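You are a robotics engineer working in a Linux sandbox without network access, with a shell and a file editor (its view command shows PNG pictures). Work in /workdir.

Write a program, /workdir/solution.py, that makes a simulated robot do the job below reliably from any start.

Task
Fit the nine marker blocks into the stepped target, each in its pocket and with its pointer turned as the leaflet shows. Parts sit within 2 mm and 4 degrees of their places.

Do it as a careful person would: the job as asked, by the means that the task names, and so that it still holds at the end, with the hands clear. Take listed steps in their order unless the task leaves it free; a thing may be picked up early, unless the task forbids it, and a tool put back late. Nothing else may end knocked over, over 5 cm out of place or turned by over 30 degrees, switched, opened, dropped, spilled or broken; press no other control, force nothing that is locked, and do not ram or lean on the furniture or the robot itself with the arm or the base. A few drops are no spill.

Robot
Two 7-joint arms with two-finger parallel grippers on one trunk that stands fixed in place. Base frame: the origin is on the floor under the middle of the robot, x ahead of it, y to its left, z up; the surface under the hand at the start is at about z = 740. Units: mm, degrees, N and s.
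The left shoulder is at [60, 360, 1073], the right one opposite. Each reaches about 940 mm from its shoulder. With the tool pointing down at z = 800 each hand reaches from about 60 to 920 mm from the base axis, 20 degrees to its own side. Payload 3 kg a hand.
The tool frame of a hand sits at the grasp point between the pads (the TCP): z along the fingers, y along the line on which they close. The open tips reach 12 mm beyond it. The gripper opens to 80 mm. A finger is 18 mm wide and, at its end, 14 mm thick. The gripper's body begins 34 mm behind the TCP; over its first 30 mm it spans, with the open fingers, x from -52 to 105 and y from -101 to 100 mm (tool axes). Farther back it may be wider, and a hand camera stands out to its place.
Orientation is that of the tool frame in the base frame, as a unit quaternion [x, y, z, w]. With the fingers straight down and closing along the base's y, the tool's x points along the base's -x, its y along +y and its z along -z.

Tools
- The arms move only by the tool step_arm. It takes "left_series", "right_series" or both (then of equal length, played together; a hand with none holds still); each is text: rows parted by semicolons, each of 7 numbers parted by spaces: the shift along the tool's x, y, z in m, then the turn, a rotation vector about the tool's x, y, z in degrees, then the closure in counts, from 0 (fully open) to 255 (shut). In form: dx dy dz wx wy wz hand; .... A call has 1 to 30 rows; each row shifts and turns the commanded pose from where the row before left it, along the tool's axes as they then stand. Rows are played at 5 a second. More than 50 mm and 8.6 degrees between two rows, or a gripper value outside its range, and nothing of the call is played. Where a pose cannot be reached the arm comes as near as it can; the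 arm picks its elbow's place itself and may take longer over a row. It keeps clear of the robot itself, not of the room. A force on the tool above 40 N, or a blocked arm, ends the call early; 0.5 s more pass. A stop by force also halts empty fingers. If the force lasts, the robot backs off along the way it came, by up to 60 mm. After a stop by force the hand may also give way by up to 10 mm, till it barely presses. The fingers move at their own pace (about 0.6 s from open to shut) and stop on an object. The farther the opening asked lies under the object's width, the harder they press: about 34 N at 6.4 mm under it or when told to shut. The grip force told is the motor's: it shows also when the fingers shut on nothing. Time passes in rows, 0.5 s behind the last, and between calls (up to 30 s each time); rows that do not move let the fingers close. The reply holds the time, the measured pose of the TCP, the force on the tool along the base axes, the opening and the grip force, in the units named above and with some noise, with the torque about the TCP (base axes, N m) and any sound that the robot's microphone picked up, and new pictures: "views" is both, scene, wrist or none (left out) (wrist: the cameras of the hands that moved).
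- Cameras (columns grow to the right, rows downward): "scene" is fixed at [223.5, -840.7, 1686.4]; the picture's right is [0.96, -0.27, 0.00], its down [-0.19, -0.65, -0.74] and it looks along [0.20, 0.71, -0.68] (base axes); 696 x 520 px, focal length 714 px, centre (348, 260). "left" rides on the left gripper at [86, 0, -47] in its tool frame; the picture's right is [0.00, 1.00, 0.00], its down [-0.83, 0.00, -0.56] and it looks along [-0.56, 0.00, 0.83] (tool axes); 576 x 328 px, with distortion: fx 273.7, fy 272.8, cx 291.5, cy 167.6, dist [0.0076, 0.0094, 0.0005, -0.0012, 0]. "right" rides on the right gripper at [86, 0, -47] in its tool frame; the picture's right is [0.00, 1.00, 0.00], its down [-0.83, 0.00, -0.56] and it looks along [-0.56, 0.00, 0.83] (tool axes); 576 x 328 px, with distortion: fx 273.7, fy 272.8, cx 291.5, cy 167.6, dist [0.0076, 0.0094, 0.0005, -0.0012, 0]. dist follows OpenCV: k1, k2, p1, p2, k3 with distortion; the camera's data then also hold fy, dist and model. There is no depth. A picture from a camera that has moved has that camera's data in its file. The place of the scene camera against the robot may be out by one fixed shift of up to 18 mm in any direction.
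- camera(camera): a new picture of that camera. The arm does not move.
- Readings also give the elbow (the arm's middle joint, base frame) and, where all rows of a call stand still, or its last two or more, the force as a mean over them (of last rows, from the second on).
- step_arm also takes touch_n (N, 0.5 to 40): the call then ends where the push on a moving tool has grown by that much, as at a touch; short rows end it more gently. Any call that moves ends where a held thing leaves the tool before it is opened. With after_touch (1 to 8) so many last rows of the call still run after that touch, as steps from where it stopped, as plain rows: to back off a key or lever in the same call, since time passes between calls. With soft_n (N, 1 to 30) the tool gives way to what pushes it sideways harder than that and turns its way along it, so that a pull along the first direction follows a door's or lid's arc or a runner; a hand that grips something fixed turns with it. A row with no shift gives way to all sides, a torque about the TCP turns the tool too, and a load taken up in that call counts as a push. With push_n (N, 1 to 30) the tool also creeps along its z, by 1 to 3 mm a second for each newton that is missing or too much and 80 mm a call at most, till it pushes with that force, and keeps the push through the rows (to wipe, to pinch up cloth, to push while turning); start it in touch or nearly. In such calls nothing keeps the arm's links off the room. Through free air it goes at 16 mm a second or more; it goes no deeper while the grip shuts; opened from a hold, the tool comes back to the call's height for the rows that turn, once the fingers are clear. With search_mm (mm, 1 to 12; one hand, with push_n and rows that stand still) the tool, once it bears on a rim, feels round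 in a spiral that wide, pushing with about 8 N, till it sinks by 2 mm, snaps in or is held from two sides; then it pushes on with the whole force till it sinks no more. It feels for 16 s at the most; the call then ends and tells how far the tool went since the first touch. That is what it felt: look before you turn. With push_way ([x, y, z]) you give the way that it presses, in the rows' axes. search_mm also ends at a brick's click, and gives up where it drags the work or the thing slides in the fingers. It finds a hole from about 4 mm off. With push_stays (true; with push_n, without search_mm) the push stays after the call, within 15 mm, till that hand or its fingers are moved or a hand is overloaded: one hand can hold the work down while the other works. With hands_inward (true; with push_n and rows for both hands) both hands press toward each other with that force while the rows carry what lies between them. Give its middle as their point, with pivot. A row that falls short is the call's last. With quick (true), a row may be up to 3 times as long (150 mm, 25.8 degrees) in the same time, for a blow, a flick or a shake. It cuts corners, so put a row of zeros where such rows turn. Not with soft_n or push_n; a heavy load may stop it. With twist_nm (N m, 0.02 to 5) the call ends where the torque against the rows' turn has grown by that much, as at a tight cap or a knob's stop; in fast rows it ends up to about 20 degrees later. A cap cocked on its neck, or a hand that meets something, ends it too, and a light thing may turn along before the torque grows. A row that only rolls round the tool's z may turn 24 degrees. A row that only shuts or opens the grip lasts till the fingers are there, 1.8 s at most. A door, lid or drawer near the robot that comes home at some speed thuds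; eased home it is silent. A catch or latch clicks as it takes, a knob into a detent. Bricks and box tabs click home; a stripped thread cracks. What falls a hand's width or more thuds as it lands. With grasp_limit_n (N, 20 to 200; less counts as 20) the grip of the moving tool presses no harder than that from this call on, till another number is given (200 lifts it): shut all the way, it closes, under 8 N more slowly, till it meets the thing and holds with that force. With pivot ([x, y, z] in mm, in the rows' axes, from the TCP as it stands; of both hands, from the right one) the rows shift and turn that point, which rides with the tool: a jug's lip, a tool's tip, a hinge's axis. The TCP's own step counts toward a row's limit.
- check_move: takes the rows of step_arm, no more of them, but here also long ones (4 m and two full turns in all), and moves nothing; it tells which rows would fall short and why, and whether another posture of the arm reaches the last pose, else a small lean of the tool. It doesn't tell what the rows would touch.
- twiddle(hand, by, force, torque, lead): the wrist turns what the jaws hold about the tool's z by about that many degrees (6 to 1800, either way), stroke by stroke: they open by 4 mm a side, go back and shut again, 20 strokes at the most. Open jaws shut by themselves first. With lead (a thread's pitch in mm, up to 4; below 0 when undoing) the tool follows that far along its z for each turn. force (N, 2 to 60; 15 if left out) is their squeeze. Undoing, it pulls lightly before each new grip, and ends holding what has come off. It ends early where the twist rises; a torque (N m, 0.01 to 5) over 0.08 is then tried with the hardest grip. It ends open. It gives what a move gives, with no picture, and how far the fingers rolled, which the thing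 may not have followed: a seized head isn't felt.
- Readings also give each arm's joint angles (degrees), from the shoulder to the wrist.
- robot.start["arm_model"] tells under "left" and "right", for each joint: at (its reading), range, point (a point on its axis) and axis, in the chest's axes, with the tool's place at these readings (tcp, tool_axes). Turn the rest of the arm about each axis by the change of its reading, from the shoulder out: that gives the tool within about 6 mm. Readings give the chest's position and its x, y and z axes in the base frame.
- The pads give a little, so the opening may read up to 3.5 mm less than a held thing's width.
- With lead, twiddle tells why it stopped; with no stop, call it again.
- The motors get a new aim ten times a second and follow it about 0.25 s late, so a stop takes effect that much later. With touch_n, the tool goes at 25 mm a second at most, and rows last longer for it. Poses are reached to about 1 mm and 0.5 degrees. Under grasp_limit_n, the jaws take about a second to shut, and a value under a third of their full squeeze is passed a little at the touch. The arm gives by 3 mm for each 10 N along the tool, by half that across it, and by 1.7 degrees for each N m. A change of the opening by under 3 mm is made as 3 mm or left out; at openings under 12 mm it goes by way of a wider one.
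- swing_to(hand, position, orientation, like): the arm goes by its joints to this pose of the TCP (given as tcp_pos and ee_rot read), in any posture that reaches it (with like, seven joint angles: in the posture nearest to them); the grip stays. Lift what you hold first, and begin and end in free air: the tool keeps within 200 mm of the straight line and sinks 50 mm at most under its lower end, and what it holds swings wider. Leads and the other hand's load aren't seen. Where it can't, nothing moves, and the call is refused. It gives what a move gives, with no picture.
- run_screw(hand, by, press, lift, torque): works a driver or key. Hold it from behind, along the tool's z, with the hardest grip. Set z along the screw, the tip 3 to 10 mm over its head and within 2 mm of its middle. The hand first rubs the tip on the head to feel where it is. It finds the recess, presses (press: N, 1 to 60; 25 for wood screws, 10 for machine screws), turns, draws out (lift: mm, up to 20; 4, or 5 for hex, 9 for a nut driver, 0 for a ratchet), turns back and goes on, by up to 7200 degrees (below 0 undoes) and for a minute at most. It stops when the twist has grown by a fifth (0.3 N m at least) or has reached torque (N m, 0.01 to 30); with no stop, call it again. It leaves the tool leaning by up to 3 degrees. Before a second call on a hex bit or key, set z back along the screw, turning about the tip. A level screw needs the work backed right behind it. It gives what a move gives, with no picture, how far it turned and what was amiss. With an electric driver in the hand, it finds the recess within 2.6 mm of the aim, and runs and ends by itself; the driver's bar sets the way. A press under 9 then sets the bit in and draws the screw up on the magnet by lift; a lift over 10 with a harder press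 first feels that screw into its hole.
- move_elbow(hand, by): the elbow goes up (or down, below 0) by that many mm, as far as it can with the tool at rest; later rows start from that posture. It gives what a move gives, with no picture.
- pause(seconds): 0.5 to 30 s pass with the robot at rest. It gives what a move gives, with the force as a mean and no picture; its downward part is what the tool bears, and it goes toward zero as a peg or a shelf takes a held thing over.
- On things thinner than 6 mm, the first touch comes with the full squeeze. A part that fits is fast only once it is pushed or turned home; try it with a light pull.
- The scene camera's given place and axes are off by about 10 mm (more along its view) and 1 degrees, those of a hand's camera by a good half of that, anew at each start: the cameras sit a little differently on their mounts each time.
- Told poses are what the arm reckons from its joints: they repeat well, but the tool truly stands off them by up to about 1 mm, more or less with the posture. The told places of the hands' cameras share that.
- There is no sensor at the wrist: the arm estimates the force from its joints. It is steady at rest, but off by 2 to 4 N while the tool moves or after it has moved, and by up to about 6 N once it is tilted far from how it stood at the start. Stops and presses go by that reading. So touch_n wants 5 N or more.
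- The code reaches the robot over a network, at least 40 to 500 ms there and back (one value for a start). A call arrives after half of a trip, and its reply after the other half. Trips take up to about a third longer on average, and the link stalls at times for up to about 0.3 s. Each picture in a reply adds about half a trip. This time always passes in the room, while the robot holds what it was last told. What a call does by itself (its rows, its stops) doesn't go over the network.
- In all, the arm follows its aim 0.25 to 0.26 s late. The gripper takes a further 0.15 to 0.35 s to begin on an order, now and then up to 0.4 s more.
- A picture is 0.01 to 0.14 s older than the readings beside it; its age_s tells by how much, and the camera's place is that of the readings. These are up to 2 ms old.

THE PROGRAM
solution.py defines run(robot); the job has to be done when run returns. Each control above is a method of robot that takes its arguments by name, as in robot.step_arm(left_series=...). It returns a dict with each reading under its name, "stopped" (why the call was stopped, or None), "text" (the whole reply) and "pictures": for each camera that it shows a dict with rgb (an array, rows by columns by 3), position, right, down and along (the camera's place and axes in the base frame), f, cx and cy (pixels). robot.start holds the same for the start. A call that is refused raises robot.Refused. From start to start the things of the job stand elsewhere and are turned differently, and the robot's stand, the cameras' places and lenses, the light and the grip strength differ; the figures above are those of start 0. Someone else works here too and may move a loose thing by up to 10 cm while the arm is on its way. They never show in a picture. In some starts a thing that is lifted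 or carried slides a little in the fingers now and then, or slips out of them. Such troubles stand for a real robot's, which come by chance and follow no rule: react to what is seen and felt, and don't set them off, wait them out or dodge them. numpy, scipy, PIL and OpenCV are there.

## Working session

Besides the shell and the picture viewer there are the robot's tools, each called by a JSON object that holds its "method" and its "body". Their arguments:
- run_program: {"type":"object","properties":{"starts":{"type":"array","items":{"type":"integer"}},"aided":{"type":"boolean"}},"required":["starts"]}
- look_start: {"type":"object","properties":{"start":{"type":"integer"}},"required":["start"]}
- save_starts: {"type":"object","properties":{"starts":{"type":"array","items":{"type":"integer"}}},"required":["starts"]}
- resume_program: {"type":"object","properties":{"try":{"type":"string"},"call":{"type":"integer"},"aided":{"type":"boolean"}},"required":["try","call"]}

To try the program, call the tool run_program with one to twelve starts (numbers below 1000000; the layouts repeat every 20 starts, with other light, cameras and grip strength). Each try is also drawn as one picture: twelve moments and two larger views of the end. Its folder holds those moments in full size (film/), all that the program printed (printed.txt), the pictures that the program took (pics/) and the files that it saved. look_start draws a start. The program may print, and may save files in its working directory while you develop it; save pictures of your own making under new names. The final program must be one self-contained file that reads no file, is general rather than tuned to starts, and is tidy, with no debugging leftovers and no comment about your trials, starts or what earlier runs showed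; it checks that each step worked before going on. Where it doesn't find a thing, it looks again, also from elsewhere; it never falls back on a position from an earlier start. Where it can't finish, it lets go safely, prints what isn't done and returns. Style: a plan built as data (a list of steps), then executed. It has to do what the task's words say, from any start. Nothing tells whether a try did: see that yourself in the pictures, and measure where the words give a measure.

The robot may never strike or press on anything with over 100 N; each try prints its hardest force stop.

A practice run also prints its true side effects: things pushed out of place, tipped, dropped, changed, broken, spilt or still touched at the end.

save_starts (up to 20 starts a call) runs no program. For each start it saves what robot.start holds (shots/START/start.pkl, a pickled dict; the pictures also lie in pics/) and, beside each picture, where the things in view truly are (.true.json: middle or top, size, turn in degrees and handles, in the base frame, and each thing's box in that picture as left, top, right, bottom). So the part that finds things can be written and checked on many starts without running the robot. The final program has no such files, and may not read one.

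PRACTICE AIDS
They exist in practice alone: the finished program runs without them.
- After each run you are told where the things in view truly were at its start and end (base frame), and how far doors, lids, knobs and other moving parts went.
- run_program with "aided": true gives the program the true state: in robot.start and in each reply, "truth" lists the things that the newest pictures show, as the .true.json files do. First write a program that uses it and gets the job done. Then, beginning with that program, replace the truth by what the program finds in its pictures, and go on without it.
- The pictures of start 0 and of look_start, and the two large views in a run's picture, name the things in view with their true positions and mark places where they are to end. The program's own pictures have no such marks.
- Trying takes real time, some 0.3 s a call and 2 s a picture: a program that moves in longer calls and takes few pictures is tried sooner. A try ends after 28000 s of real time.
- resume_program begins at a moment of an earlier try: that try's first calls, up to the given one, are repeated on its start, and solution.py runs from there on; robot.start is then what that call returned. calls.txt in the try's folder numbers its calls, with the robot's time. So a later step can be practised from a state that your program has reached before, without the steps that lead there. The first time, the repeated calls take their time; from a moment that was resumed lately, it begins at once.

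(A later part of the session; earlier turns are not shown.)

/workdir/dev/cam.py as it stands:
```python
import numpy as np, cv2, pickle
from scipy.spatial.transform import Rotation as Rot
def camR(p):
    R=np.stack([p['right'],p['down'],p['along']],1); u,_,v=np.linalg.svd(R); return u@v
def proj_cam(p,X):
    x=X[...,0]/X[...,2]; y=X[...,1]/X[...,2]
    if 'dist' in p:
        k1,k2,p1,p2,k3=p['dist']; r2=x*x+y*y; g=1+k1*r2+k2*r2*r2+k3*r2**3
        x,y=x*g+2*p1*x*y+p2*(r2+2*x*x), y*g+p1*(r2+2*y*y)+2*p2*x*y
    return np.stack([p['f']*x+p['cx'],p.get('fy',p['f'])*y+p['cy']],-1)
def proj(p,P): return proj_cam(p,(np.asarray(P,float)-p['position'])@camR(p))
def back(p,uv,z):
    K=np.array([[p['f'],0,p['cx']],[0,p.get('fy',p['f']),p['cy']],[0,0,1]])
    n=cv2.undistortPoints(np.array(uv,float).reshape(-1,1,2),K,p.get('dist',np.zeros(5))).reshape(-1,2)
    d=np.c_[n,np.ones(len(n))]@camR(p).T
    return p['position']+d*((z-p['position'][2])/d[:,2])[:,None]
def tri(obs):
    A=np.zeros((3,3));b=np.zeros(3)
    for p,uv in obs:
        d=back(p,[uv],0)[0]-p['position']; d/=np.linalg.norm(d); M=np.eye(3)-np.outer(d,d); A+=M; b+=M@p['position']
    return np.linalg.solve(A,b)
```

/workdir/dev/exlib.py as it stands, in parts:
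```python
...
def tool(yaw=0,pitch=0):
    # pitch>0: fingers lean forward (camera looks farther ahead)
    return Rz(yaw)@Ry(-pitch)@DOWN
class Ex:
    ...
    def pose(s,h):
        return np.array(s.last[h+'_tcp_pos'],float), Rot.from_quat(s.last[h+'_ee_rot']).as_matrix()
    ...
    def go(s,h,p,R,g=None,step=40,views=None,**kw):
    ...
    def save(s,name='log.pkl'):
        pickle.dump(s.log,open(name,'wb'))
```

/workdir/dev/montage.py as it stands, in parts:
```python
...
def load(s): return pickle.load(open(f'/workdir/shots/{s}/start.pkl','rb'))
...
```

```bash
cd /workdir; cat dev/exlib.py > solution.py; cat >> solution.py <<'EOF'
def run(robot):
    e=Ex(robot)
    def snap(h,tag):
        e.last=robot.pause(seconds=0.5)
        r=robot.camera(camera=h); e.log.append((tag,h,dict(e.last),r))
    def look(h,at,dist,yaw,pitch,tag):
        R=tool(yaw,pitch); al=R@np.array([-0.562,0,0.827]); c=np.array(at)-al*dist
        e.go(h,c-R@np.array([86,0,-47]),R); snap(h,tag)
    T=[520,53,775]
    e.go('right',[450,-420,1050],tool())
    for h,sg in (('left',1),('right',-1)):
        e.go(h,[450,200*sg,1000],tool())
        look(h,T,230,0,-25,'a')
        look(h,T,170,0,-15,'b')
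        look(h,T,170,0,0,'c')
        look(h,T,200,60,0,'d')
        look(h,T,200,90,-15,'e')
        look(h,T,200,-60,0,'f')
        look(h,T,200,-90,-15,'g')
        look(h,T,140,0,-20,'h')
        look(h,[466,53,762],115,0,-10,'i')
        look(h,[466,125,762],115,0,-10,'j')
        look(h,[520,-19,776],115,0,-10,'k')
        if h=='left':
            e.go(h,[450,53,900],tool())
            look(h,[444,227,764],130,0,-20,'purple')
            look(h,[524,250,764],130,0,-20,'orange')
            look(h,[596,310,764],140,0,-10,'brown')
            look(h,[359,120,764],130,0,-20,'blue')
            look(h,[319,196,764],130,0,-20,'red')
            look(h,[367,32,764],130,0,-20,'yellow')
            look(h,[294,47,764],130,0,-20,'teal')
        else:
            e.go(h,[450,-53,900],tool())
            look(h,[598,-151,764],130,0,-10,'green')
            look(h,[411,-182,764],130,0,-20,'pink')
            R=tool(-3)
            e.go(h,[411,-182,830],R); snap(h,'pre')
            e.go(h,[411,-182,790],R,step=20); snap(h,'pre2')
            e.go(h,[411,-182,763],R,step=10); snap(h,'pre3')
            e.go(h,[411,-182,763],R,g=255); snap(h,'grip'); print(e.last['text'])
            e.go(h,[411,-182,850],R); snap(h,'lift'); print(e.last['text'])
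            e.go(h,[520,53,830],tool()); snap(h,'hover')
            e.go(h,[520,53,810],tool()); snap(h,'hover2')
            e.go(h,[520,53,850],tool())
            e.go(h,[411,-182,850],R)
            e.go(h,[411,-182,775],R)
            e.go(h,[411,-182,755],R,step=2,touch_n=6); print(e.last['text'])
            e.go(h,e.pose(h)[0],R,g=90); print(e.last['text'])
            e.go(h,e.pose(h)[0],R,g=100); snap(h,'g100'); print(e.last['text'])
            e.go(h,[411,-182,850],R)
        e.go(h,[450,200*sg,1000],tool())
        e.go(h,[450,420*sg,1000],tool())
    e.save()
EOF
```

```text
(no output)
```

{"method": "run_program", "body": {"starts": [0], "aided": true}}

```text
start 0: the program ran to its end; ended at 141 s after 132 calls; force stops 0; side effects: none; picture: runs/004_start0/film.png
truly, at the start (base frame, mm): marker block middle [598.0, -151.0, 752.0], turned 137.0 degrees; marker block middle [524.0, 250.0, 752.0], turned 127.0 degrees; marker block middle [444.0, 227.0, 752.0], turned 1.0 degrees; marker block middle [367.0, 32.0, 752.0], turned -115.0 degrees; marker block middle [359.0, 120.0, 752.0], turned 139.0 degrees; marker block middle [596.0, 325.0, 752.0], turned -135.0 degrees; marker block middle [411.0, -182.0, 752.0], turned -3.0 degrees; marker block middle [319.0, 196.0, 752.0], turned -42.0 degrees; marker block middle [294.0, 47.0, 752.0], turned -126.0 degrees; leaflet middle [762.0, 52.0, 873.0], turned -84.0 degrees; pocket camera middle [535.0, 397.0, 754.0], turned -86.0 degrees; marker tin middle [444.0, 397.0, 752.0], turned -95.0 degrees; green plug middle [449.0, -324.0, 747.0], turned -90.0 degrees; green plug middle [449.0, -376.0, 747.0], turned -90.0 degrees; wiring chart middle [768.0, -560.0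, 873.0], turned -90.0 degrees; brown mailer right lid wing middle [542.0, 559.0, 741.0], turned to 0.0 degrees (shut 90.0, open 0.0)
truly, at the end (base frame, mm): marker block middle [598.0, -151.0, 752.0], turned 137.0 degrees; marker block middle [367.0, 32.0, 752.0], turned -115.0 degrees; marker block middle [359.0, 120.0, 752.0], turned 139.0 degrees; marker block middle [596.0, 325.0, 752.0], turned -135.0 degrees; marker block middle [411.0, -182.0, 752.0], turned -3.0 degrees; marker block middle [319.0, 196.0, 752.0], turned -42.0 degrees; marker block middle [294.0, 47.0, 752.0], turned -126.0 degrees; red plug middle [447.0, -429.0, 747.0], turned -90.0 degrees; green plug middle [449.0, -376.0, 747.0], turned -90.0 degrees; red plug middle [447.0, -481.0, 747.0], turned -90.0 degrees; pocket camera middle [535.0, 397.0, 754.0], turned -86.0 degrees; green plug middle [449.0, -324.0, 747.0], turned -90.0 degrees; red lead middle [350.0, -455.0, 743.0]; green lead middle [349.0, -350.0, 743.0]; brown mailer right back ear middle [463.0, 550.0, 741.0], turned to 0.0 degrees (shut 90.0, open 0.0); brown mailer right outer wall middle [388.0, 543.0, 741.0], turned to -0.0 degrees (shut 90.0, open 0.0)
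truly, parts that move: brown mailer right lid wing turns from 90 (shut) to 0 (open) degrees: 0 at the start, 0 to 0 on the way, 0 at the end; brown mailer right inner wall turns from 90 (shut) to 0 (open) degrees: 0 at the start, 0 to 0 on the way, 0 at the end; brown mailer right wall top turns from 90 (shut) to 0 (open) degrees: -0 at the start, -0 to -0 on the way, -0 at the end; brown mailer right back ear turns from 90 (shut) to 0 (open) degrees: 0 at the start, 0 to 0 on the way, 0 at the end; brown mailer right outer wall turns from 90 (shut) to 0 (open) degrees: -0 at the start, -0 to -0 on the way, -0 at the end
.0]
chest position: [0.0, 0.0, 1073.1]
chest axes: [[1.0, 0.0, 0.0], [0.0, 1.0, 0.0], [0.0, 0.0, 1.0]]
stopped in row 8 (right hand): the force on the tool changed by as much as was asked; the commanded pose now lies on the row's line, as far along as the tool got
go right [ 412.1 -180.9  763.3] err [-0.3 -0.9  0. ] [0.   0.   0.02] t 134.2 None [-0.7, 0.3, 1.1] 51.2 [15.8, 19.9, 6.7, 153.8, -19.2, 6.9, 44.2]
time_s: 134.2
left_tcp_pos: [449.7, 419.5, 1000.7]
left_ee_rot: [0.0, 1.0, 0.0, -0.001]
left_force: [-0.2, 0.8, 1.0]
left_torque: [-0.36, 0.17, 0.01]
left_grip_width: 80.0
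left_gripper_force: 0.0
left_joint angles: [5.7, -21.9, -14.6, 152.1, -7.1, 49.4, -3.2]
left_elbow: [19.0, 385.1, 1396.1]
right_tcp_pos: [411.8, -181.8, 763.3]
right_ee_rot: [0.026, 1.0, 0.0, 0.0]
right_force: [-0.7, 0.3, 1.1]
right_torque: [0.04, -0.12, 0.13]
right_grip_width: 51.2
right_gripper_force: 0.0
right_joint angles: [15.8, 19.9, 6.7, 153.8, -19.2, 6.9, 44.2]
right_elbow: [234.8, -301.1, 1342.3]
right joints allow a turn about the tool's z of: [140.0, -290.0]
chest position: [0.0, 0.0, 1073.1]
chest axes: [[1.0, 0.0, 0.0], [0.0, 1.0, 0.0], [0.0, 0.0, 1.0]]
go right [ 411.8 -181.8  763.3] err [0. 0. 0.] [0.   0.   0.02] t 135.6 None [-0.7, 0.3, 1.2] 48.2 [15.8, 19.9, 6.7, 153.8, -19.2, 6.9, 44.2]
time_s: 136.7
left_tcp_pos: [449.7, 419.5, 1000.7]
left_ee_rot: [0.0, 1.0, 0.0, -0.001]
left_force: [-0.2, 0.8, 1.1]
left_mean force: [-0.19, 0.85, 1.06]
left_torque: [-0.36, 0.16, 0.01]
left_grip_width: 80.0
left_gripper_force: 0.0
left_joint angles: [5.7, -21.9, -14.6, 152.1, -7.1, 49.4, -3.2]
left_elbow: [19.0, 385.1, 1396.1]
right_tcp_pos: [411.9, -181.8, 763.4]
right_ee_rot: [0.026, 1.0, 0.0, 0.0]
right_force: [-0.7, 0.3, 1.1]
right_mean force: [-0.69, 0.28, 1.09]
right_torque: [0.04, -0.13, 0.13]
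right_grip_width: 48.2
right_gripper_force: 0.1
right_joint angles: [15.8, 19.9, 6.7, 153.8, -19.2, 6.9, 44.2]
right_elbow: [234.8, -301.1, 1342.3]
chest position: [0.0, 0.0, 1073.1]
chest axes: [[1.0, 0.0, 0.0], [0.0, 1.0, 0.0], [0.0, 0.0, 1.0]]
go right [ 411. -182.  850.] err [-0.1 -0.3  0. ] [ 0.11 -0.    0.02] t 138.0 None [-1.4, 1.7, -0.7] 48.2 [6.2, 1.7, 20.3, 157.6, -1.6, 20.8, 31.0]
go right [ 450. -200. 1000.] err [ 0.1 -0.2  0.1] [ 0.    0.11 -0.46] t 139.4 None [-1.9, 0.5, -0.4] 48.2 [5.9, -16.8, 16.4, 147.5, 6.3, 48.9, 17.9]
go right [ 450. -420. 1000.] err [ 0.9  0.5 -0.2] [0.23 0.11 0.11] t 141.2 None [0.1, -0.3, -0.7] 48.2 [-6.4, -20.9, -2.4, 152.0, -0.9, 49.0, -8.1]
```

```bash
cd /workdir; grep -E "^go|stopped|right_grip|right_force|right_tcp" runs/004_start0/printed.txt | cut -c1-150 | tail -62 | head -48; python3 - <<'EOF'
import pickle,cv2,numpy as np
L=pickle.load(open('runs/004_start0/log.pkl','rb'))
ims={(h[0]+t):r['pictures'][h]['rgb'][:,:,::-1] for t,h,l,r in L}
def up(t): return cv2.resize(ims[t][::-1,::-1],None,fx=1.5,fy=1.5,interpolation=cv2.INTER_CUBIC)
names=['rpre','rpre2','rpre3','rgrip','rhover','rhover2']
cv2.imwrite('view/a.png',np.vstack([np.hstack([up(n) for n in names[i:i+2]]) for i in range(0,6,2)]))
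EOF
```

```text
go left [450.  53. 900.] err [ 1.2 -1.   1. ] [-0.23  0.46  0.11] t 39.7 None [0.2, -1.4, 1.7] 80.0 [30.3, 7.5, 7.7, 137.5, -1.1, 35.3, 38.9]
go left [476.9 227.  816.4] err [0.54 0.4  0.16] [-0.02 -0.42 -0.11] t 41.3 None [0.0, -1.2, 1.6] 80.0 [15.0, 18.2, 1.1, 135.3, 7.0, 45.6, 10.2]
go left [556.9 250.  816.4] err [-0.86  0.   -0.04] [ 0.32  0.15 -0.17] t 44.5 None [0.1, 0.4, 1.6] 80.0 [12.3, 26.9, -0.8, 120.0, 5.0, 53.1, 7.7]
go left [615.2 310.  830.5] err [ 0.85  0.9  -0.16] [-0.45 -0.02  0.15] t 47.2 None [0.5, -0.5, 0.1] 80.0 [8.0, 27.4, -3.3, 117.4, 4.0, 45.3, 2.0]
go left [391.9 120.  816.4] err [-0.66  0.6  -0.44] [ 0.05  0.15 -0.36] t 51.4 None [-0.1, -1.0, 2.0] 80.0 [23.1, 14.6, 9.4, 142.3, 12.5, 41.1, 21.6]
go left [351.9 196.  816.4] err [-0.26  0.5  -0.44] [-0.07  0.04  0.25] t 53.9 None [-0.6, 0.1, 1.8] 80.0 [19.1, 6.3, 7.4, 155.4, 13.6, 37.1, 14.6]
go left [399.9  32.  816.4] err [-0.46  0.   -0.14] [0.25 0.17 0.07] t 56.8 None [0.8, 0.6, 0.7] 80.0 [28.0, 21.6, 12.4, 131.0, 11.8, 44.2, 30.7]
go left [326.9  47.  816.4] err [0.74 0.2  0.26] [-0.17 -0.55 -0.32] t 59.0 None [1.2, 0.0, -0.3] 80.0 [29.3, 14.1, 16.0, 144.1, 16.5, 37.3, 30.6]
go left [ 450.  200. 1000.] err [-0.2  0.2 -0.7] [-0.23  0.11  0.  ] t 62.3 None [-1.4, -0.4, 0.8] 80.0 [17.4, -16.3, 4.8, 147.8, 2.1, 48.4, 20.6]
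go left [ 450.  420. 1000.] err [-0.5  0.   0.8] [-0.23  0.11 -0.11] t 64.1 None [-0.7, -0.8, 1.5] 80.0 [5.8, -21.9, -14.8, 152.1, -7.0, 49.5, -3.5]
go right [ 450. -200. 1000.] err [-0.9  0.5  0.4] [-0.23  0.    0.  ] t 65.9 None [-1.8, -1.2, 0.2] 80.0 [9.2, -16.7, 13.3, 147.6, 4.8, 48.8, 18.9]
go right [541.3  53.  923.1] err [ 0.98 -1.2   1.13] [ 0.36 -0.04  0.04] t 68.7 None [-0.8, 0.9, 0.0] 80.0 [20.6, 37.5, 19.8, 87.0, 3.7, 76.9, 37.1]
go right [535.   53.  867.9] err [-0.61  0.5  -0.67] [0.   0.06 0.  ] t 71.7 None [-1.7, 0.0, 1.0] 80.0 [23.3, 36.0, 17.8, 98.3, -1.0, 59.0, 39.5]
go right [510.5  53.  868.6] err [ 1.34 -0.3   0.01] [-0.34 -0.23 -0.23] t 74.0 None [-1.3, 0.3, 1.0] 80.0 [29.2, 27.4, 13.7, 113.6, -10.2, 40.3, 49.5
go right [506.8  30.1 893.4] err [-1.3  -0.14 -0.9 ] [0.14 0.21 0.51] t 77.4 None [-1.0, 0.4, 0.9] 80.0 [16.5, 23.5, 25.3, 117.8, -14.3, 41.7, -9.8]
go right [520.   58.1 896.2] err [ 0.4  -0.24  0.5 ] [ 0.05 -0.32  0.04] t 80.3 None [-1.4, 0.0, -1.5] 80.0 [23.1, 32.6, 25.1, 100.5, -26.9, 63.3, -29
go right [506.8  75.9 893.4] err [-0.4  -0.16 -0.2 ] [-0.1   0.06 -0.41] t 86.0 None [-1.4, 0.7, 1.7] 80.0 [40.6, 25.9, 4.0, 110.6, -2.7, 43.8, 106.4]
go right [520.   47.9 896.2] err [ 0.2  -0.16 -0.6 ] [ 0.11 -0.02  0.16] t 88.8 None [-1.7, 1.8, 0.2] 80.0 [33.6, 21.8, 6.9, 120.1, 18.6, 29.7, 114.2]
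go right [550.4  53.  837.1] err [0.5  0.3  0.17] [-0.09  0.15  0.13] t 93.1 None [-0.1, -0.8, -0.3] 80.0 [21.4, 43.9, 19.2, 89.9, -1.3, 64.3, 38.0]
go right [495.4  53.  805.7] err [-0.7   0.1   0.54] [ 0.22  0.1  -0.13] t 95.4 None [0.8, 0.3, -0.5] 80.0 [25.3, 36.2, 17.5, 109.6, -5.3, 43.2, 44.5]
go right [495.4 125.  805.7] err [ 0.6  -0.6  -0.46] [-0.25 -0.02 -0.21] t 97.6 None [-0.5, -0.7, -0.7] 80.0 [31.7, 43.5, 17.0, 96.3, -6.3, 49.0, 49.5
go right [549.4 -19.  819.7] err [ 0.3  -0.1   0.34] [ 0.11 -0.13 -0.01] t 100.3 None [-0.5, 0.8, 1.3] 80.0 [18.8, 34.1, 15.6, 109.8, -4.5, 45.5, 35.9
go right [450. -53. 900.] err [ 0.3 -0.6 -0.2] [0.23 0.23 0.23] t 103.1 None [0.4, 0.7, -0.6] 80.0 [19.8, 7.8, 18.0, 137.9, -3.6, 34.8, 40.3]
go right [ 621.3 -151.   821.3] err [0.75 0.4  0.66] [-0.09  0.21  0.24] t 104.9 None [-1.1, 1.1, 0.3] 80.0 [7.9, 34.5, 12.6, 107.7, -5.3, 48.2, 22.6]
go right [ 443.9 -182.   816.4] err [0.14 0.   0.16] [ 0.21 -0.19 -0.15] t 107.8 None [-1.7, -0.4, -0.1] 80.0 [4.4, 17.0, 17.5, 138.9, 3.6, 43.2, 19.1
go right [ 411. -182.  830.] err [-0.6  0.4  0. ] [-0.11  0.    0.02] t 110.4 None [-0.4, 1.2, 0.4] 80.0 [10.0, 5.9, 15.8, 157.1, -5.5, 17.4, 34.0]
go right [ 411. -182.  790.] err [-0.2 -0.1  0.1] [ 0.22 -0.35 -0.09] t 112.7 None [-1.0, 1.5, 0.7] 80.0 [13.4, 14.3, 10.2, 155.7, -14.2, 10.2, 40.3]
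go right [ 411. -182.  763.] err [ 0.3  0.1 -0.9] [-0.35 -0.11 -0.09] t 115.2 None [-2.9, -0.2, 0.2] 80.0 [18.1, 20.0, 4.9, 153.8, -17.8, 6.7, 43.5]
go right [ 411. -182.  763.] err [-0.1 -0.1  0.5] [0.35 0.33 0.36] t 117.7 None [-1.5, 1.6, 0.4] 39.2 [15.8, 19.8, 6.9, 154.0, -16.9, 6.7, 41.8]
right_tcp_pos: [410.9, -182.1, 763.4]
right_force: [-1.6, 1.5, 0.5]
right_grip_width: 39.2
right_gripper_force: 33.9
go right [ 411. -182.  850.] err [ 0.2  0.3 -0.3] [-0.11  0.12 -0.09] t 120.2 None [-1.4, -0.5, -0.9] 39.2 [7.6, 1.9, 18.9, 157.3, -1.9, 21.0, 31.4]
right_tcp_pos: [410.8, -181.8, 849.9]
right_force: [-0.4, 0.4, 0.1]
right_grip_width: 39.2
right_gripper_force: 33.7
go right [520.  53. 830.] err [-0.6  0.4  1.6] [ 0.11 -0.46 -0.23] t 123.5 None [-1.7, 0.0, -1.3] 39.2 [25.5, 33.0, 16.9, 111.9, -15.8, 36.9, 52.6]
go right [520.  53. 810.] err [-0.3  0.3  0.4] [-0.23  0.11  0.34] t 125.5 None [-1.0, 1.3, -0.6] 39.2 [25.8, 35.6, 16.3, 111.0, -16.4, 35.8, 52.3]
go right [520.  53. 850.] err [-0.1 -0.5 -0.5] [ 0.23  0.   -0.11] t 127.6 None [-1.3, 0.6, -2.2] 39.2 [24.6, 30.9, 17.8, 112.1, -14.2, 38.9, 51.3]
go right [ 411. -182.  850.] err [-0.7  0.2  0.5] [-0.11  0.    0.02] t 129.8 None [-1.5, 1.3, -0.5] 39.2 [8.7, 1.6, 18.0, 157.5, -1.7, 21.0, 31.2]
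go right [ 411. -182.  775.] err [ 0.3  0.1 -0.2] [-0.   -0.11  0.02] t 130.8 None [-3.1, 1.0, 2.2] 39.2 [14.1, 17.5, 8.7, 154.6, -18.1, 8.5, 43.2]
go right [ 411. -182.  755.] err [1.1 1.1 8.3] [0.   0.   0.02] t 133.1 stopped in row 8 (right hand): the force on the tool changed by as much as was
right_tcp_pos: [412.1, -180.9, 763.3]
right_force: [-0.8, 0.3, 2.3]
right_grip_width: 39.2
right_gripper_force: 34.4
```

View /workdir/view/a.png

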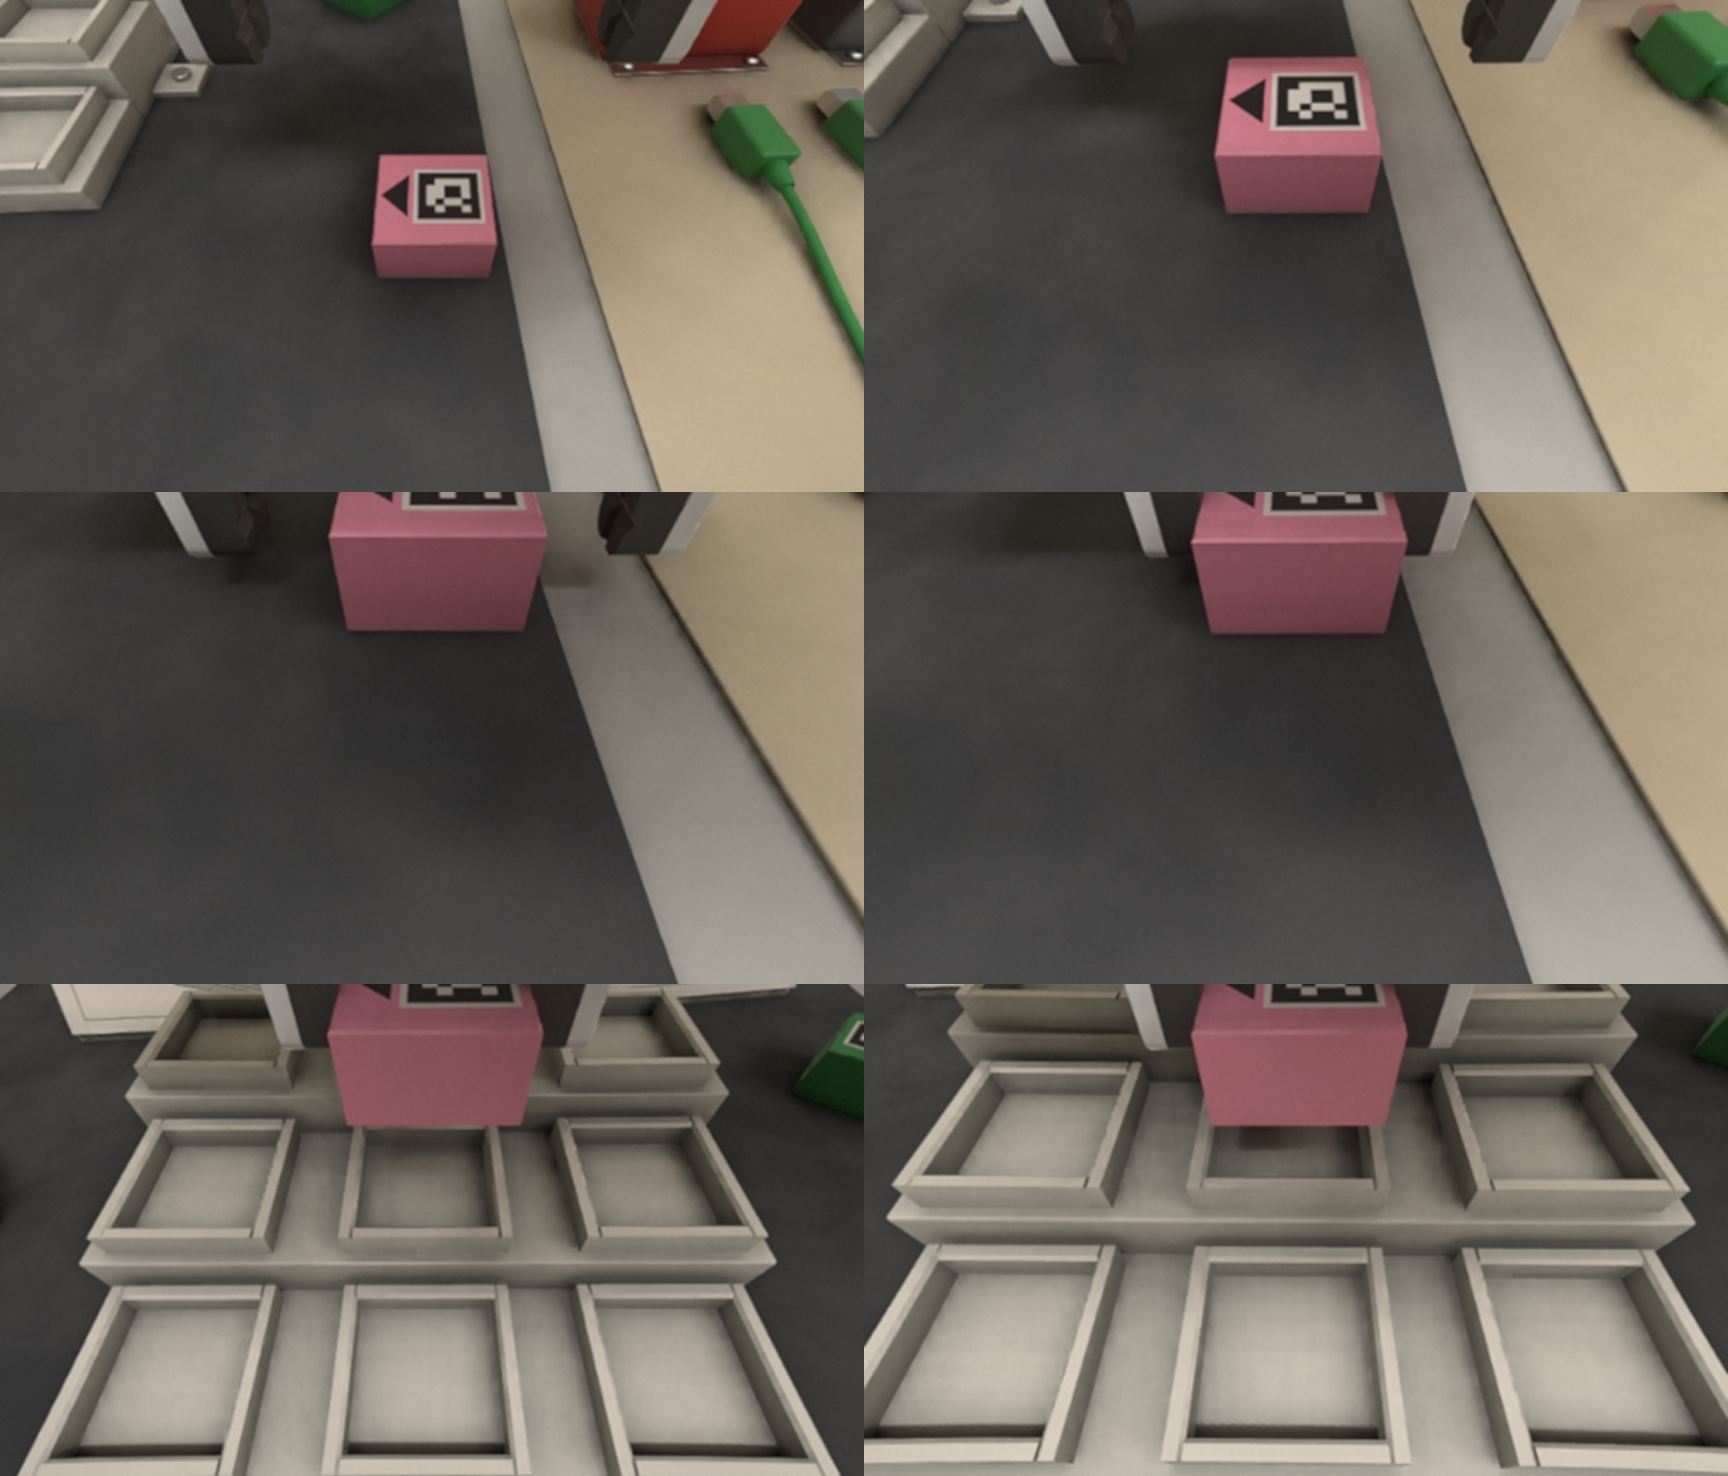

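```bash
cd /workdir; cat > dev/tex.py <<'EOF'
import sys; sys.path.insert(0,'dev')
from cam import *
from scipy.optimize import least_squares
from scipy.ndimage import map_coordinates
L=pickle.load(open('runs/004_start0/log.pkl','rb'))
P={t:r['pictures'][h] for t,h,l,r in L}
# x,y,pointer heading
B=dict(green=(598,-151,137+90),orange=(524,250,127+90),purple=(444,227,91),yellow=(367,32,-115+90),blue=(359,120,139+90),brown=(596,325,-135+90),pink=(411,-182,87),red=(319,196,48),teal=(294,47,-36))
S=8
tiles=[]
for n,(x,y,a) in B.items():
    p=P[n]
    g=(np.arange(56*S)+.5)/S-28
    U,V=np.meshgrid(g,g)   # pointer is up in the tile
    c,s=np.cos(np.radians(a)),np.sin(np.radians(a))
    X=np.stack([x+c*(-V)-s*(-U),y+s*(-V)+c*(-U),764+0*U],-1)
    uv=proj(p,X).astype(np.float32)
    t=cv2.remap(p['rgb'],uv[...,0],uv[...,1],cv2.INTER_CUBIC)
    tiles.append(t[:,:,::-1])
cv2.imwrite('view/a.png',np.vstack([np.hstack(tiles[i:i+3]) for i in (0,3,6)]))
EOF
python3 dev/tex.py
```

```text
(no output)
```

View /workdir/view/a.png

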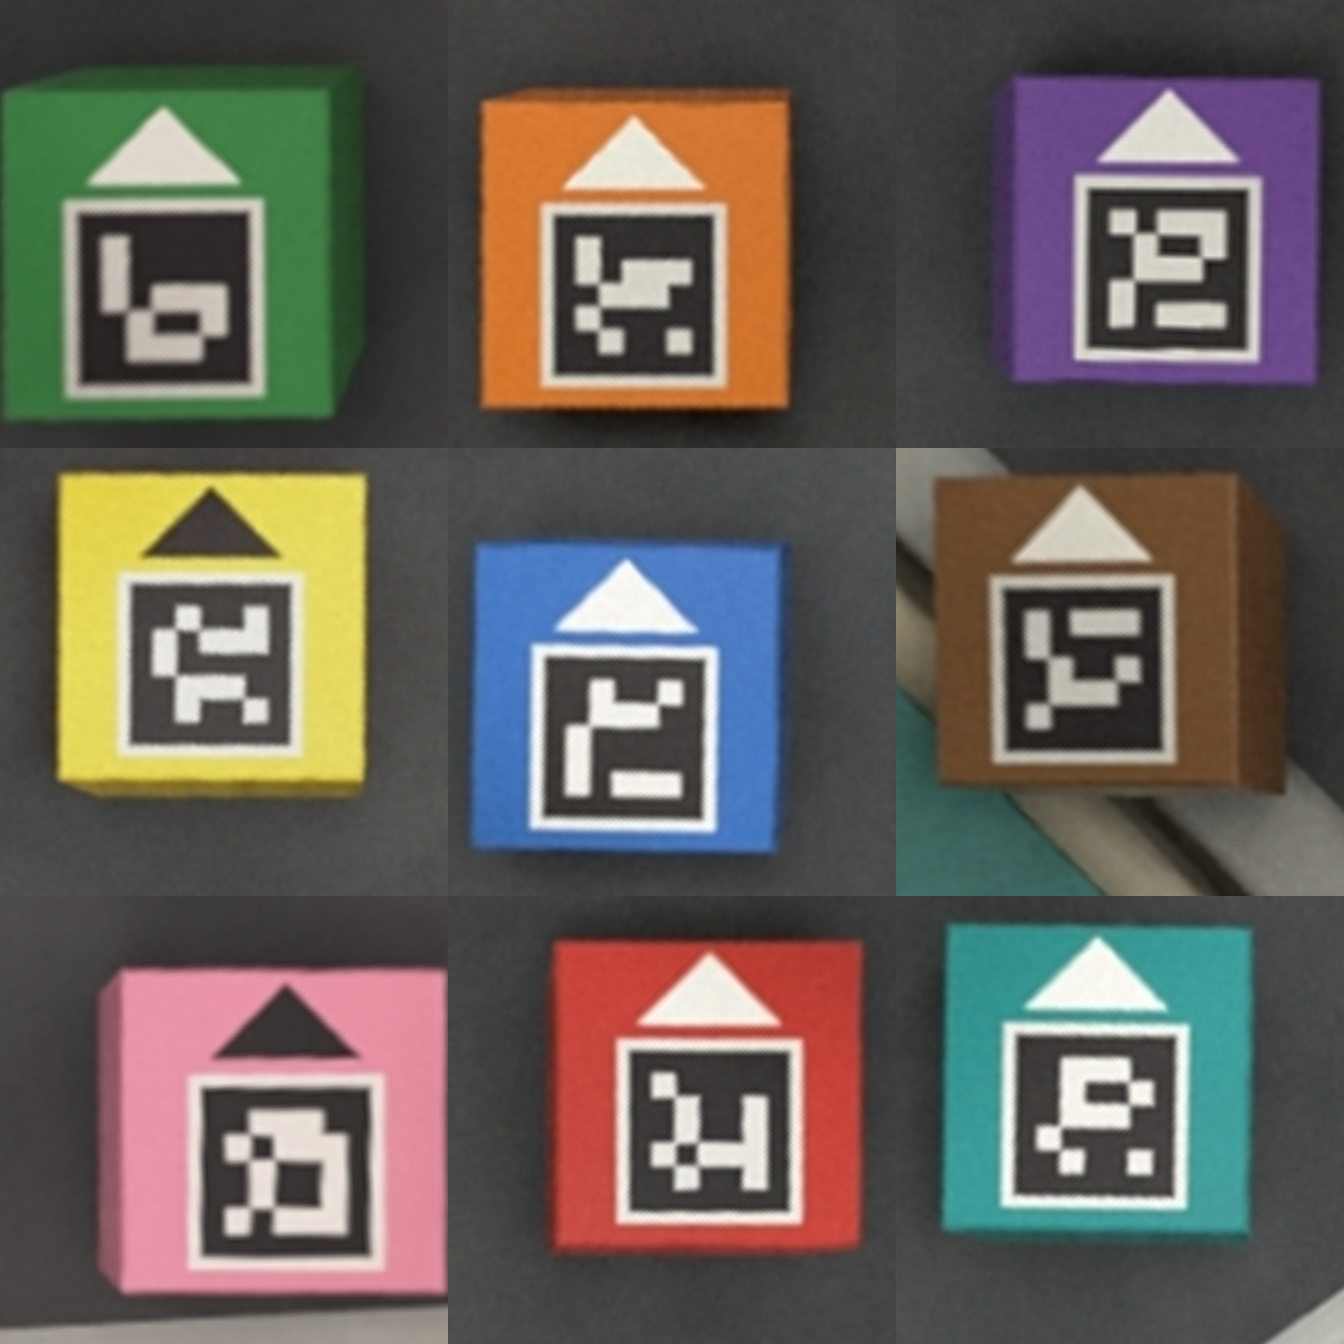

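```bash
cd /workdir; python3 - <<'EOF'
import sys; sys.path.insert(0,'dev')
from cam import *
np.set_printoptions(precision=2,suppress=True)
L=pickle.load(open('runs/004_start0/log.pkl','rb'))
for t,h,l,r in L[::2]:
    p=r['pictures'][h]; R=Rot.from_quat(l[h+'_ee_rot']).as_matrix()
    print(h,t,R.T@(p['position']-l[h+'_tcp_pos']),Rot.from_matrix(R.T@camR(p)).as_euler('zyx',degrees=True))
for s in range(6):
    l=pickle.load(open(f'shots/{s}/start.pkl','rb'))
    for h in('left','right'):
        p=l['pictures'][h]; R=Rot.from_quat(l[h+'_ee_rot']).as_matrix()
        print(s,h,R.T@(p['position']-l[h+'_tcp_pos']),Rot.from_matrix(R.T@camR(p)).as_euler('zyx',degrees=True),p['dist'],p['cx'])
EOF
```

```text
left a [ 84.57  -1.17 -47.32] [ 90.   -34.24   0.08]
left c [ 85.09  -1.61 -47.1 ] [ 89.92 -34.19   0.02]
left e [ 87.07  -0.74 -46.94] [ 90.02 -34.13  -0.07]
left g [ 84.47   0.91 -47.31] [ 89.92 -34.19  -0.06]
left i [ 84.96  -1.19 -47.03] [ 90.02 -34.18  -0.04]
left k [ 84.81  -1.51 -47.17] [ 89.91 -34.27  -0.07]
left orange [ 84.87  -1.28 -47.27] [ 89.98 -34.24   0.09]
left blue [ 84.8   -1.53 -47.07] [ 89.93 -34.29   0.  ]
left yellow [ 84.94  -1.18 -47.13] [ 90.06 -34.25   0.14]
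right a [ 86.53   0.54 -47.52] [ 89.91 -34.28   0.04]
right c [ 86.71   0.57 -48.08] [ 89.86 -34.2   -0.06]
right e [ 85.62   0.65 -47.73] [ 89.89 -34.25   0.01]
right g [ 86.63  -0.27 -47.66] [ 90.   -34.27   0.05]
right i [ 86.43   0.35 -47.73] [ 89.87 -34.22  -0.04]
right k [ 86.44   0.83 -47.59] [ 89.93 -34.18  -0.06]
right pink [ 86.39   0.67 -47.47] [ 89.93 -34.23   0.07]
right pre2 [ 86.27   0.63 -47.71] [ 89.91 -34.23   0.01]
right grip [ 86.32   1.03 -47.47] [ 89.93 -34.32   0.02]
right hover [ 86.52   0.72 -47.69] [ 89.96 -34.29  -0.02]
right g100 [ 86.67   1.   -47.8 ] [ 89.91 -34.22  -0.02]
0 left [ 85.2  -1.3 -46.9] [ 89.87 -34.21  -0.05] [ 0.01  0.01  0.   -0.    0.  ] 291.5
0 right [ 86.5   0.7 -48.2] [ 89.9  -34.27  -0.01] [ 0.01  0.01  0.   -0.    0.  ] 291.5
1 left [ 87.7    0.68 -47.1 ] [ 90.09 -34.15   0.04] [ 0.01  0.01  0.   -0.    0.  ] 291.5
1 right [ 84.5  -0.3 -47.8] [ 89.99 -34.19  -0.06] [ 0.01  0.01  0.   -0.    0.  ] 291.5
2 left [ 84.9    1.27 -46.87] [ 90.01 -34.08  -0.04] [ 0.01  0.01  0.   -0.    0.  ] 291.5
2 right [ 84.7  -0.7 -45.6] [ 90.04 -34.11  -0.04] [ 0.01  0.01  0.   -0.    0.  ] 291.5
3 left [ 84.2  -0.4 -46.7] [ 90.01 -34.21   0.01] [ 0.01  0.01  0.   -0.    0.  ] 291.5
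3 right [ 87.     0.1  -48.03] [ 90.   -34.22  -0.  ] [ 0.01  0.01  0.   -0.    0.  ] 291.5
4 left [ 86.7    1.07 -47.2 ] [ 90.11 -34.2   -0.01] [ 0.01  0.01  0.   -0.    0.  ] 291.5
4 right [ 85.3   -0.43 -47.6 ] [ 90.12 -34.26   0.03] [ 0.01  0.01  0.   -0.    0.  ] 291.5
5 left [ 86.2  -1.  -46.9] [ 89.92 -34.24  -0.09] [ 0.01  0.01  0.   -0.    0.  ] 291.5
5 right [ 85.5    0.77 -47.9 ] [ 90.06 -34.24  -0.07] [ 0.01  0.01  0.   -0.    0.  ] 291.5
```

```bash
cd /workdir; cat > dev/geom.py <<'EOF'
import sys; sys.path.insert(0,'dev')
from cam import *
from scipy.optimize import least_squares
from scipy.ndimage import map_coordinates, gaussian_filter
np.set_printoptions(precision=2,suppress=True,linewidth=150)
L=pickle.load(open('runs/004_start0/log.pkl','rb'))
V=[(h,t,r['pictures'][h]) for t,h,l,r in L if len(t)==1]
names=['px','py','W','h1','dh','rim','a','c','ch','xs']
G0=np.array([54,72,98,14,15,8,23.7,20.7,1.2,27.])
def edges(G):
    px,py,W,h1,dh,rim,a,c,ch,xs=G; E=[]  # p0,p1,bright-side direction,kind
    for i in(-1,0,1):
        h=h1+(i+1)*dh; x=i*px
        for j in(-1,0,1):
            C=np.array([x,j*py,h+rim])
            for d in np.array([[1,0,0],[-1,0,0],[0,1,0],[0,-1,0]]):
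                t=np.array([-d[1],d[0],0])
                E.append((C+a*d-18*t,C+a*d+18*t,-d,0))
                z=np.array([0,0,-ch])
                E.append((C+c*d-16*t+z,C+c*d+16*t+z,d,1))
                z=np.array([0,0,-rim])
                E.append((C+a*d-18*t+z,C+a*d+18*t+z,d,2))
        for k in range(4):
            y0,y1=-W+2+k*(2*W-4)/4,-W+2+(k+1)*(2*W-4)/4
            E.append(([x-xs,y0,h],[x-xs,y1,h],np.array([1,0,0]),3))
            if i==1: E.append(([x+xs,y0,h],[x+xs,y1,h],np.array([-1,0,0]),3))
        for s in(-1,1): E.append(([x-24,s*W,h],[x+24,s*W,h],np.array([0,-s,0]),4))
    n=6; f=(np.arange(n)+.5)/n
    P=np.concatenate([np.outer(1-f,e[0])+np.outer(f,e[1]) for e in E])
    T=np.repeat([np.subtract(e[1],e[0])/np.linalg.norm(np.subtract(e[1],e[0])) for e in E],n,0)
    return P,T,np.repeat([e[2] for e in E],n,0).astype(float),np.repeat([e[3] for e in E],n)
def boxes(G):
    px,py,W,h1,dh,rim,a,c,ch,xs=G; B=[]
    for i in(-1,0,1):
        h=h1+(i+1)*dh; x=i*px
        B.append([[x-xs,-W,0],[x+xs,W,h]])
        for j in(-1,0,1):
            y=j*py
            for s in(-1,1):
                lo,hi=sorted([s*(c+ch),s*a])
                B.append([[x+lo,y-a,h],[x+hi,y+a,h+rim]]);B.append([[x-a,y+lo,h],[x+a,y+hi,h+rim]])
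    return np.array(B)
def visible(P,eye,B):
    d=eye-P; d/=np.linalg.norm(d,axis=1)[:,None]
    t0=(B[None,:,0]+.05-P[:,None])/d[:,None]; t1=(B[None,:,1]-.05-P[:,None])/d[:,None]
    tn=np.minimum(t0,t1).max(2); tf=np.maximum(t0,t1).min(2)
    return ~((tf>tn)&(tf>0.2)).any(1)
def unpack(x):
    return x[:4],{'left':x[4:10],'right':x[10:16]},x[16:16+len(G0)],x[16+len(G0):19+len(G0)],x[19+len(G0):].reshape(-1,6)
def campose(x,k):
    T,HE,G,I,D=unpack(x); h,t,p=V[k]; R=camR(p); e=HE[h]+D[k]
    pos=p['position']+R@e[:3]; R=R@Rot.from_rotvec(e[3:],degrees=True).as_matrix()
    Rt=Rot.from_euler('z',T[3],degrees=True).as_matrix()
    return Rt.T@(pos-T[:3]),Rt.T@R
def pr(x,k,P):
    eye,R=campose(x,k); I=unpack(x)[3]; p=dict(V[k][2]); p['f']*=1+I[0]/100; p['fy']*=1+I[0]/100; p['cx']+=I[1]; p['cy']+=I[2]
    return proj_cam(p,(P-eye)@R)
x=np.r_[520,53,740,0,np.zeros(12),G0,0,0,0,np.zeros(6*len(V))]
gray=[gaussian_filter(np.log(10+p['rgb'].astype(float).mean(2)),0.5) for h,t,p in V]
def measure(x,k,rng,kinds):
    G=unpack(x)[2]; P,T,Bd,K=edges(G); eye,R=campose(x,k)
    uv=pr(x,k,P); t=pr(x,k,P+T*.1)-uv; n=np.c_[-t[:,1],t[:,0]]; n/=np.linalg.norm(n,axis=1)[:,None]
    n*=np.sign(((pr(x,k,P+Bd*.1)-uv)*n).sum(1))[:,None]
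    ok=visible(P,eye,boxes(G))&(uv>4).all(1)&(uv<[571,323]).all(1)&np.isin(K,kinds)&~((uv[:,1]>265)&(abs(abs(uv[:,0]-291)-160)<65))
    s=np.arange(-rng,rng+.01,.25); q=uv[:,None]+s[None,:,None]*n[:,None]
    f=lambda o: map_coordinates(gray[k],[(q+o*n[:,None])[...,1],(q+o*n[:,None])[...,0]],order=3,mode='nearest')
    g=f(.5)-f(-.5); i=(g*np.exp(-(s/rng)**2)).argmax(1); r=np.arange(len(P))
    ok&=(i>0)&(i<len(s)-1)&(g[r,i]>0.025); i=np.clip(i,1,len(s)-2)
    a,b,c=g[r,i-1],g[r,i],g[r,i+1]; d=s[i]+.25*np.clip(.5*(a-c)/(a-2*b+c-1e-9),-1,1)
    return np.where(ok)[0],(uv+d[:,None]*n)[ok],n[ok]
def solve(x,free,M):
    def res(z,parts=False):
        y=x.copy(); y[free]=z; T,HE,G,I,D=unpack(y); P=edges(G)[0]
        r=[((pr(y,k,P[i])-q)*n).sum(1)/0.3 for k,(i,q,n) in enumerate(M)]
        if parts: return r
        return np.concatenate(r+[(D/[.1,.1,.1,.03,.03,.03]).ravel(),y[4:16]/np.tile([5,5,5,1,1,1],2),(G-G0)/3,I/2])
    s=least_squares(res,x[free],loss='soft_l1',max_nfev=8); x=x.copy(); x[free]=s.x
    return x,res(s.x,True)
def draw(x,ks,name):
    ims=[]
    for k in ks:
        im=cv2.resize(V[k][2]['rgb'][:,:,::-1],None,fx=3,fy=3,interpolation=cv2.INTER_CUBIC)
        G=unpack(x)[2];P,T,Bd,K=edges(G); ok=visible(P,campose(x,k)[0],boxes(G))
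        for u,kk in zip(pr(x,k,P)[ok],K[ok]): cv2.circle(im,tuple(((u*3+1)*16).astype(int)),24,[(0,0,255),(0,255,0),(255,0,0),(0,255,255),(255,0,255)][kk],-1,cv2.LINE_AA,4)
        ims.append(im)
    cv2.imwrite(name,np.vstack(ims))
if __name__=='__main__':
    for rng,kinds in((14,[3,4]),(10,[3,4]),(7,[0,3,4]),(5,[0,3,4]),(4,[0,1,3,4])):
        M=[measure(x,k,rng,kinds) for k in range(len(V))]
        x,r=solve(x,np.arange(16),M); print(x[:16],np.median(abs(np.concatenate(r)))*.3)
    for rng in(3,2,2):
        M=[measure(x,k,rng,[0,1,2,3,4]) for k in range(len(V))]
        x,r=solve(x,np.arange(len(x) if rng==2 else 26),M); print(x[:16],np.median(abs(np.concatenate(r)))*.3); print(dict(zip(names,np.round(unpack(x)[2],2).tolist())),unpack(x)[3])
    print(unpack(x)[4])
    pickle.dump(x,open('dev/geom.pkl','wb'))
    draw(x,[2,19],'view/a.png')
EOF
time python3 dev/geom.py
```

```text
[514.79  54.05 741.39   0.36   0.92  -0.06  -0.61   0.88  -0.1   -1.24   0.69  -1.76   1.74   0.97  -0.17  -0.39] 1.8367057976745818
[513.97  54.83 740.3    0.71  -0.51  -1.82  -0.8    0.84   0.15  -1.17   1.12  -3.46   6.03   0.95   0.29  -0.67] 1.2136886707942507
[514.57  54.67 739.47   1.06  -1.63  -3.51   0.11   0.33   0.45  -1.4    0.05  -4.82   7.08   0.57   0.54  -0.92] 1.5814447741575317
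[514.61  54.59 738.95   1.3   -2.    -3.97   0.61   0.27   0.55  -1.58  -0.79  -5.33   7.71   0.5    0.76  -1.15] 1.3041634169727956
[514.66  54.65 738.68   1.29  -1.3   -4.68   0.41   0.1    0.37  -1.62  -1.2   -6.01   7.55   0.32   0.87  -1.11] 1.2960649538272488
[514.57  54.67 738.11   0.89  -0.78  -5.36  -2.41  -0.06   0.19  -1.25  -0.77  -6.6    4.96   0.16   0.76  -0.74] 0.7233773757658034
{'px': 54.81, 'py': 72.88, 'W': 99.31, 'h1': 14.0, 'dh': 15.39, 'rim': 9.17, 'a': 24.14, 'c': 20.23, 'ch': 1.53, 'xs': 27.73} [0. 0. 0.]
[514.67  54.65 737.96   0.89  -0.81  -5.62  -2.63  -0.23   0.24  -1.22  -0.78  -6.91   4.75  -0.01   0.73  -0.74] 0.2993996545578787
{'px': 54.72, 'py': 73.5, 'W': 99.38, 'h1': 13.85, 'dh': 15.49, 'rim': 9.28, 'a': 24.11, 'c': 20.03, 'ch': 1.47, 'xs': 27.73} [ 0.12 -0.11  0.27]
[514.37  54.59 737.39   0.46  -0.63  -6.94  -3.68  -0.21   0.19  -0.81  -0.39  -8.01   3.76   0.04   0.47  -0.36] 0.22095716625847175
{'px': 55.16, 'py': 74.8, 'W': 100.69, 'h1': 13.3, 'dh': 15.72, 'rim': 9.19, 'a': 24.33, 'c': 20.12, 'ch': 1.31, 'xs': 27.99} [ 0.16 -0.23 -0.78]
[[ 0.39 -0.15 -0.01  0.03  0.02 -0.01]
 [ 0.43 -0.   -0.12  0.04  0.06  0.  ]
 [ 0.43 -0.38  0.24  0.01  0.05  0.03]
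 [-0.4   0.37  0.52  0.    0.13  0.06]
 [-0.01  0.69  0.74 -0.12 -0.02 -0.  ]
 [-0.22 -0.64 -0.04  0.02 -0.02 -0.02]
 [-1.01 -0.16  0.32  0.19  0.03 -0.06]
 [ 0.5  -0.11 -0.1  -0.01 -0.03  0.  ]
 [-0.02  0.53 -0.55 -0.03 -0.01  0.  ]
 [ 0.19  0.04 -0.18 -0.12  0.15  0.  ]
 [-2.54 -0.1  -0.44 -0.13  0.16 -0.  ]
 [ 0.02 -0.03  0.05  0.   -0.   -0.01]
 [-0.03  0.06 -0.13  0.14 -0.05 -0.  ]
 [ 0.06 -0.64  0.12  0.01 -0.03  0.05]
 [-0.25 -1.19 -0.39  0.01  0.08  0.08]
 [ 0.42 -1.41 -0.05  0.03 -0.03  0.03]
 [ 0.98 -0.08  0.38  0.07 -0.09 -0.06]
 [ 1.06  0.1   0.35 -0.02  0.03 -0.01]
 [-0.09  0.   -0.17 -0.04  0.08 -0.03]
 [-0.18  1.   -0.4   0.2  -0.06  0.02]
 [ 1.37  0.13  0.34 -0.04  0.43 -0.18]
 [-0.2   0.14 -0.54 -0.04 -0.12  0.01]]
real	0m15.142s
user	0m19.758s
sys	0m0.256s
```

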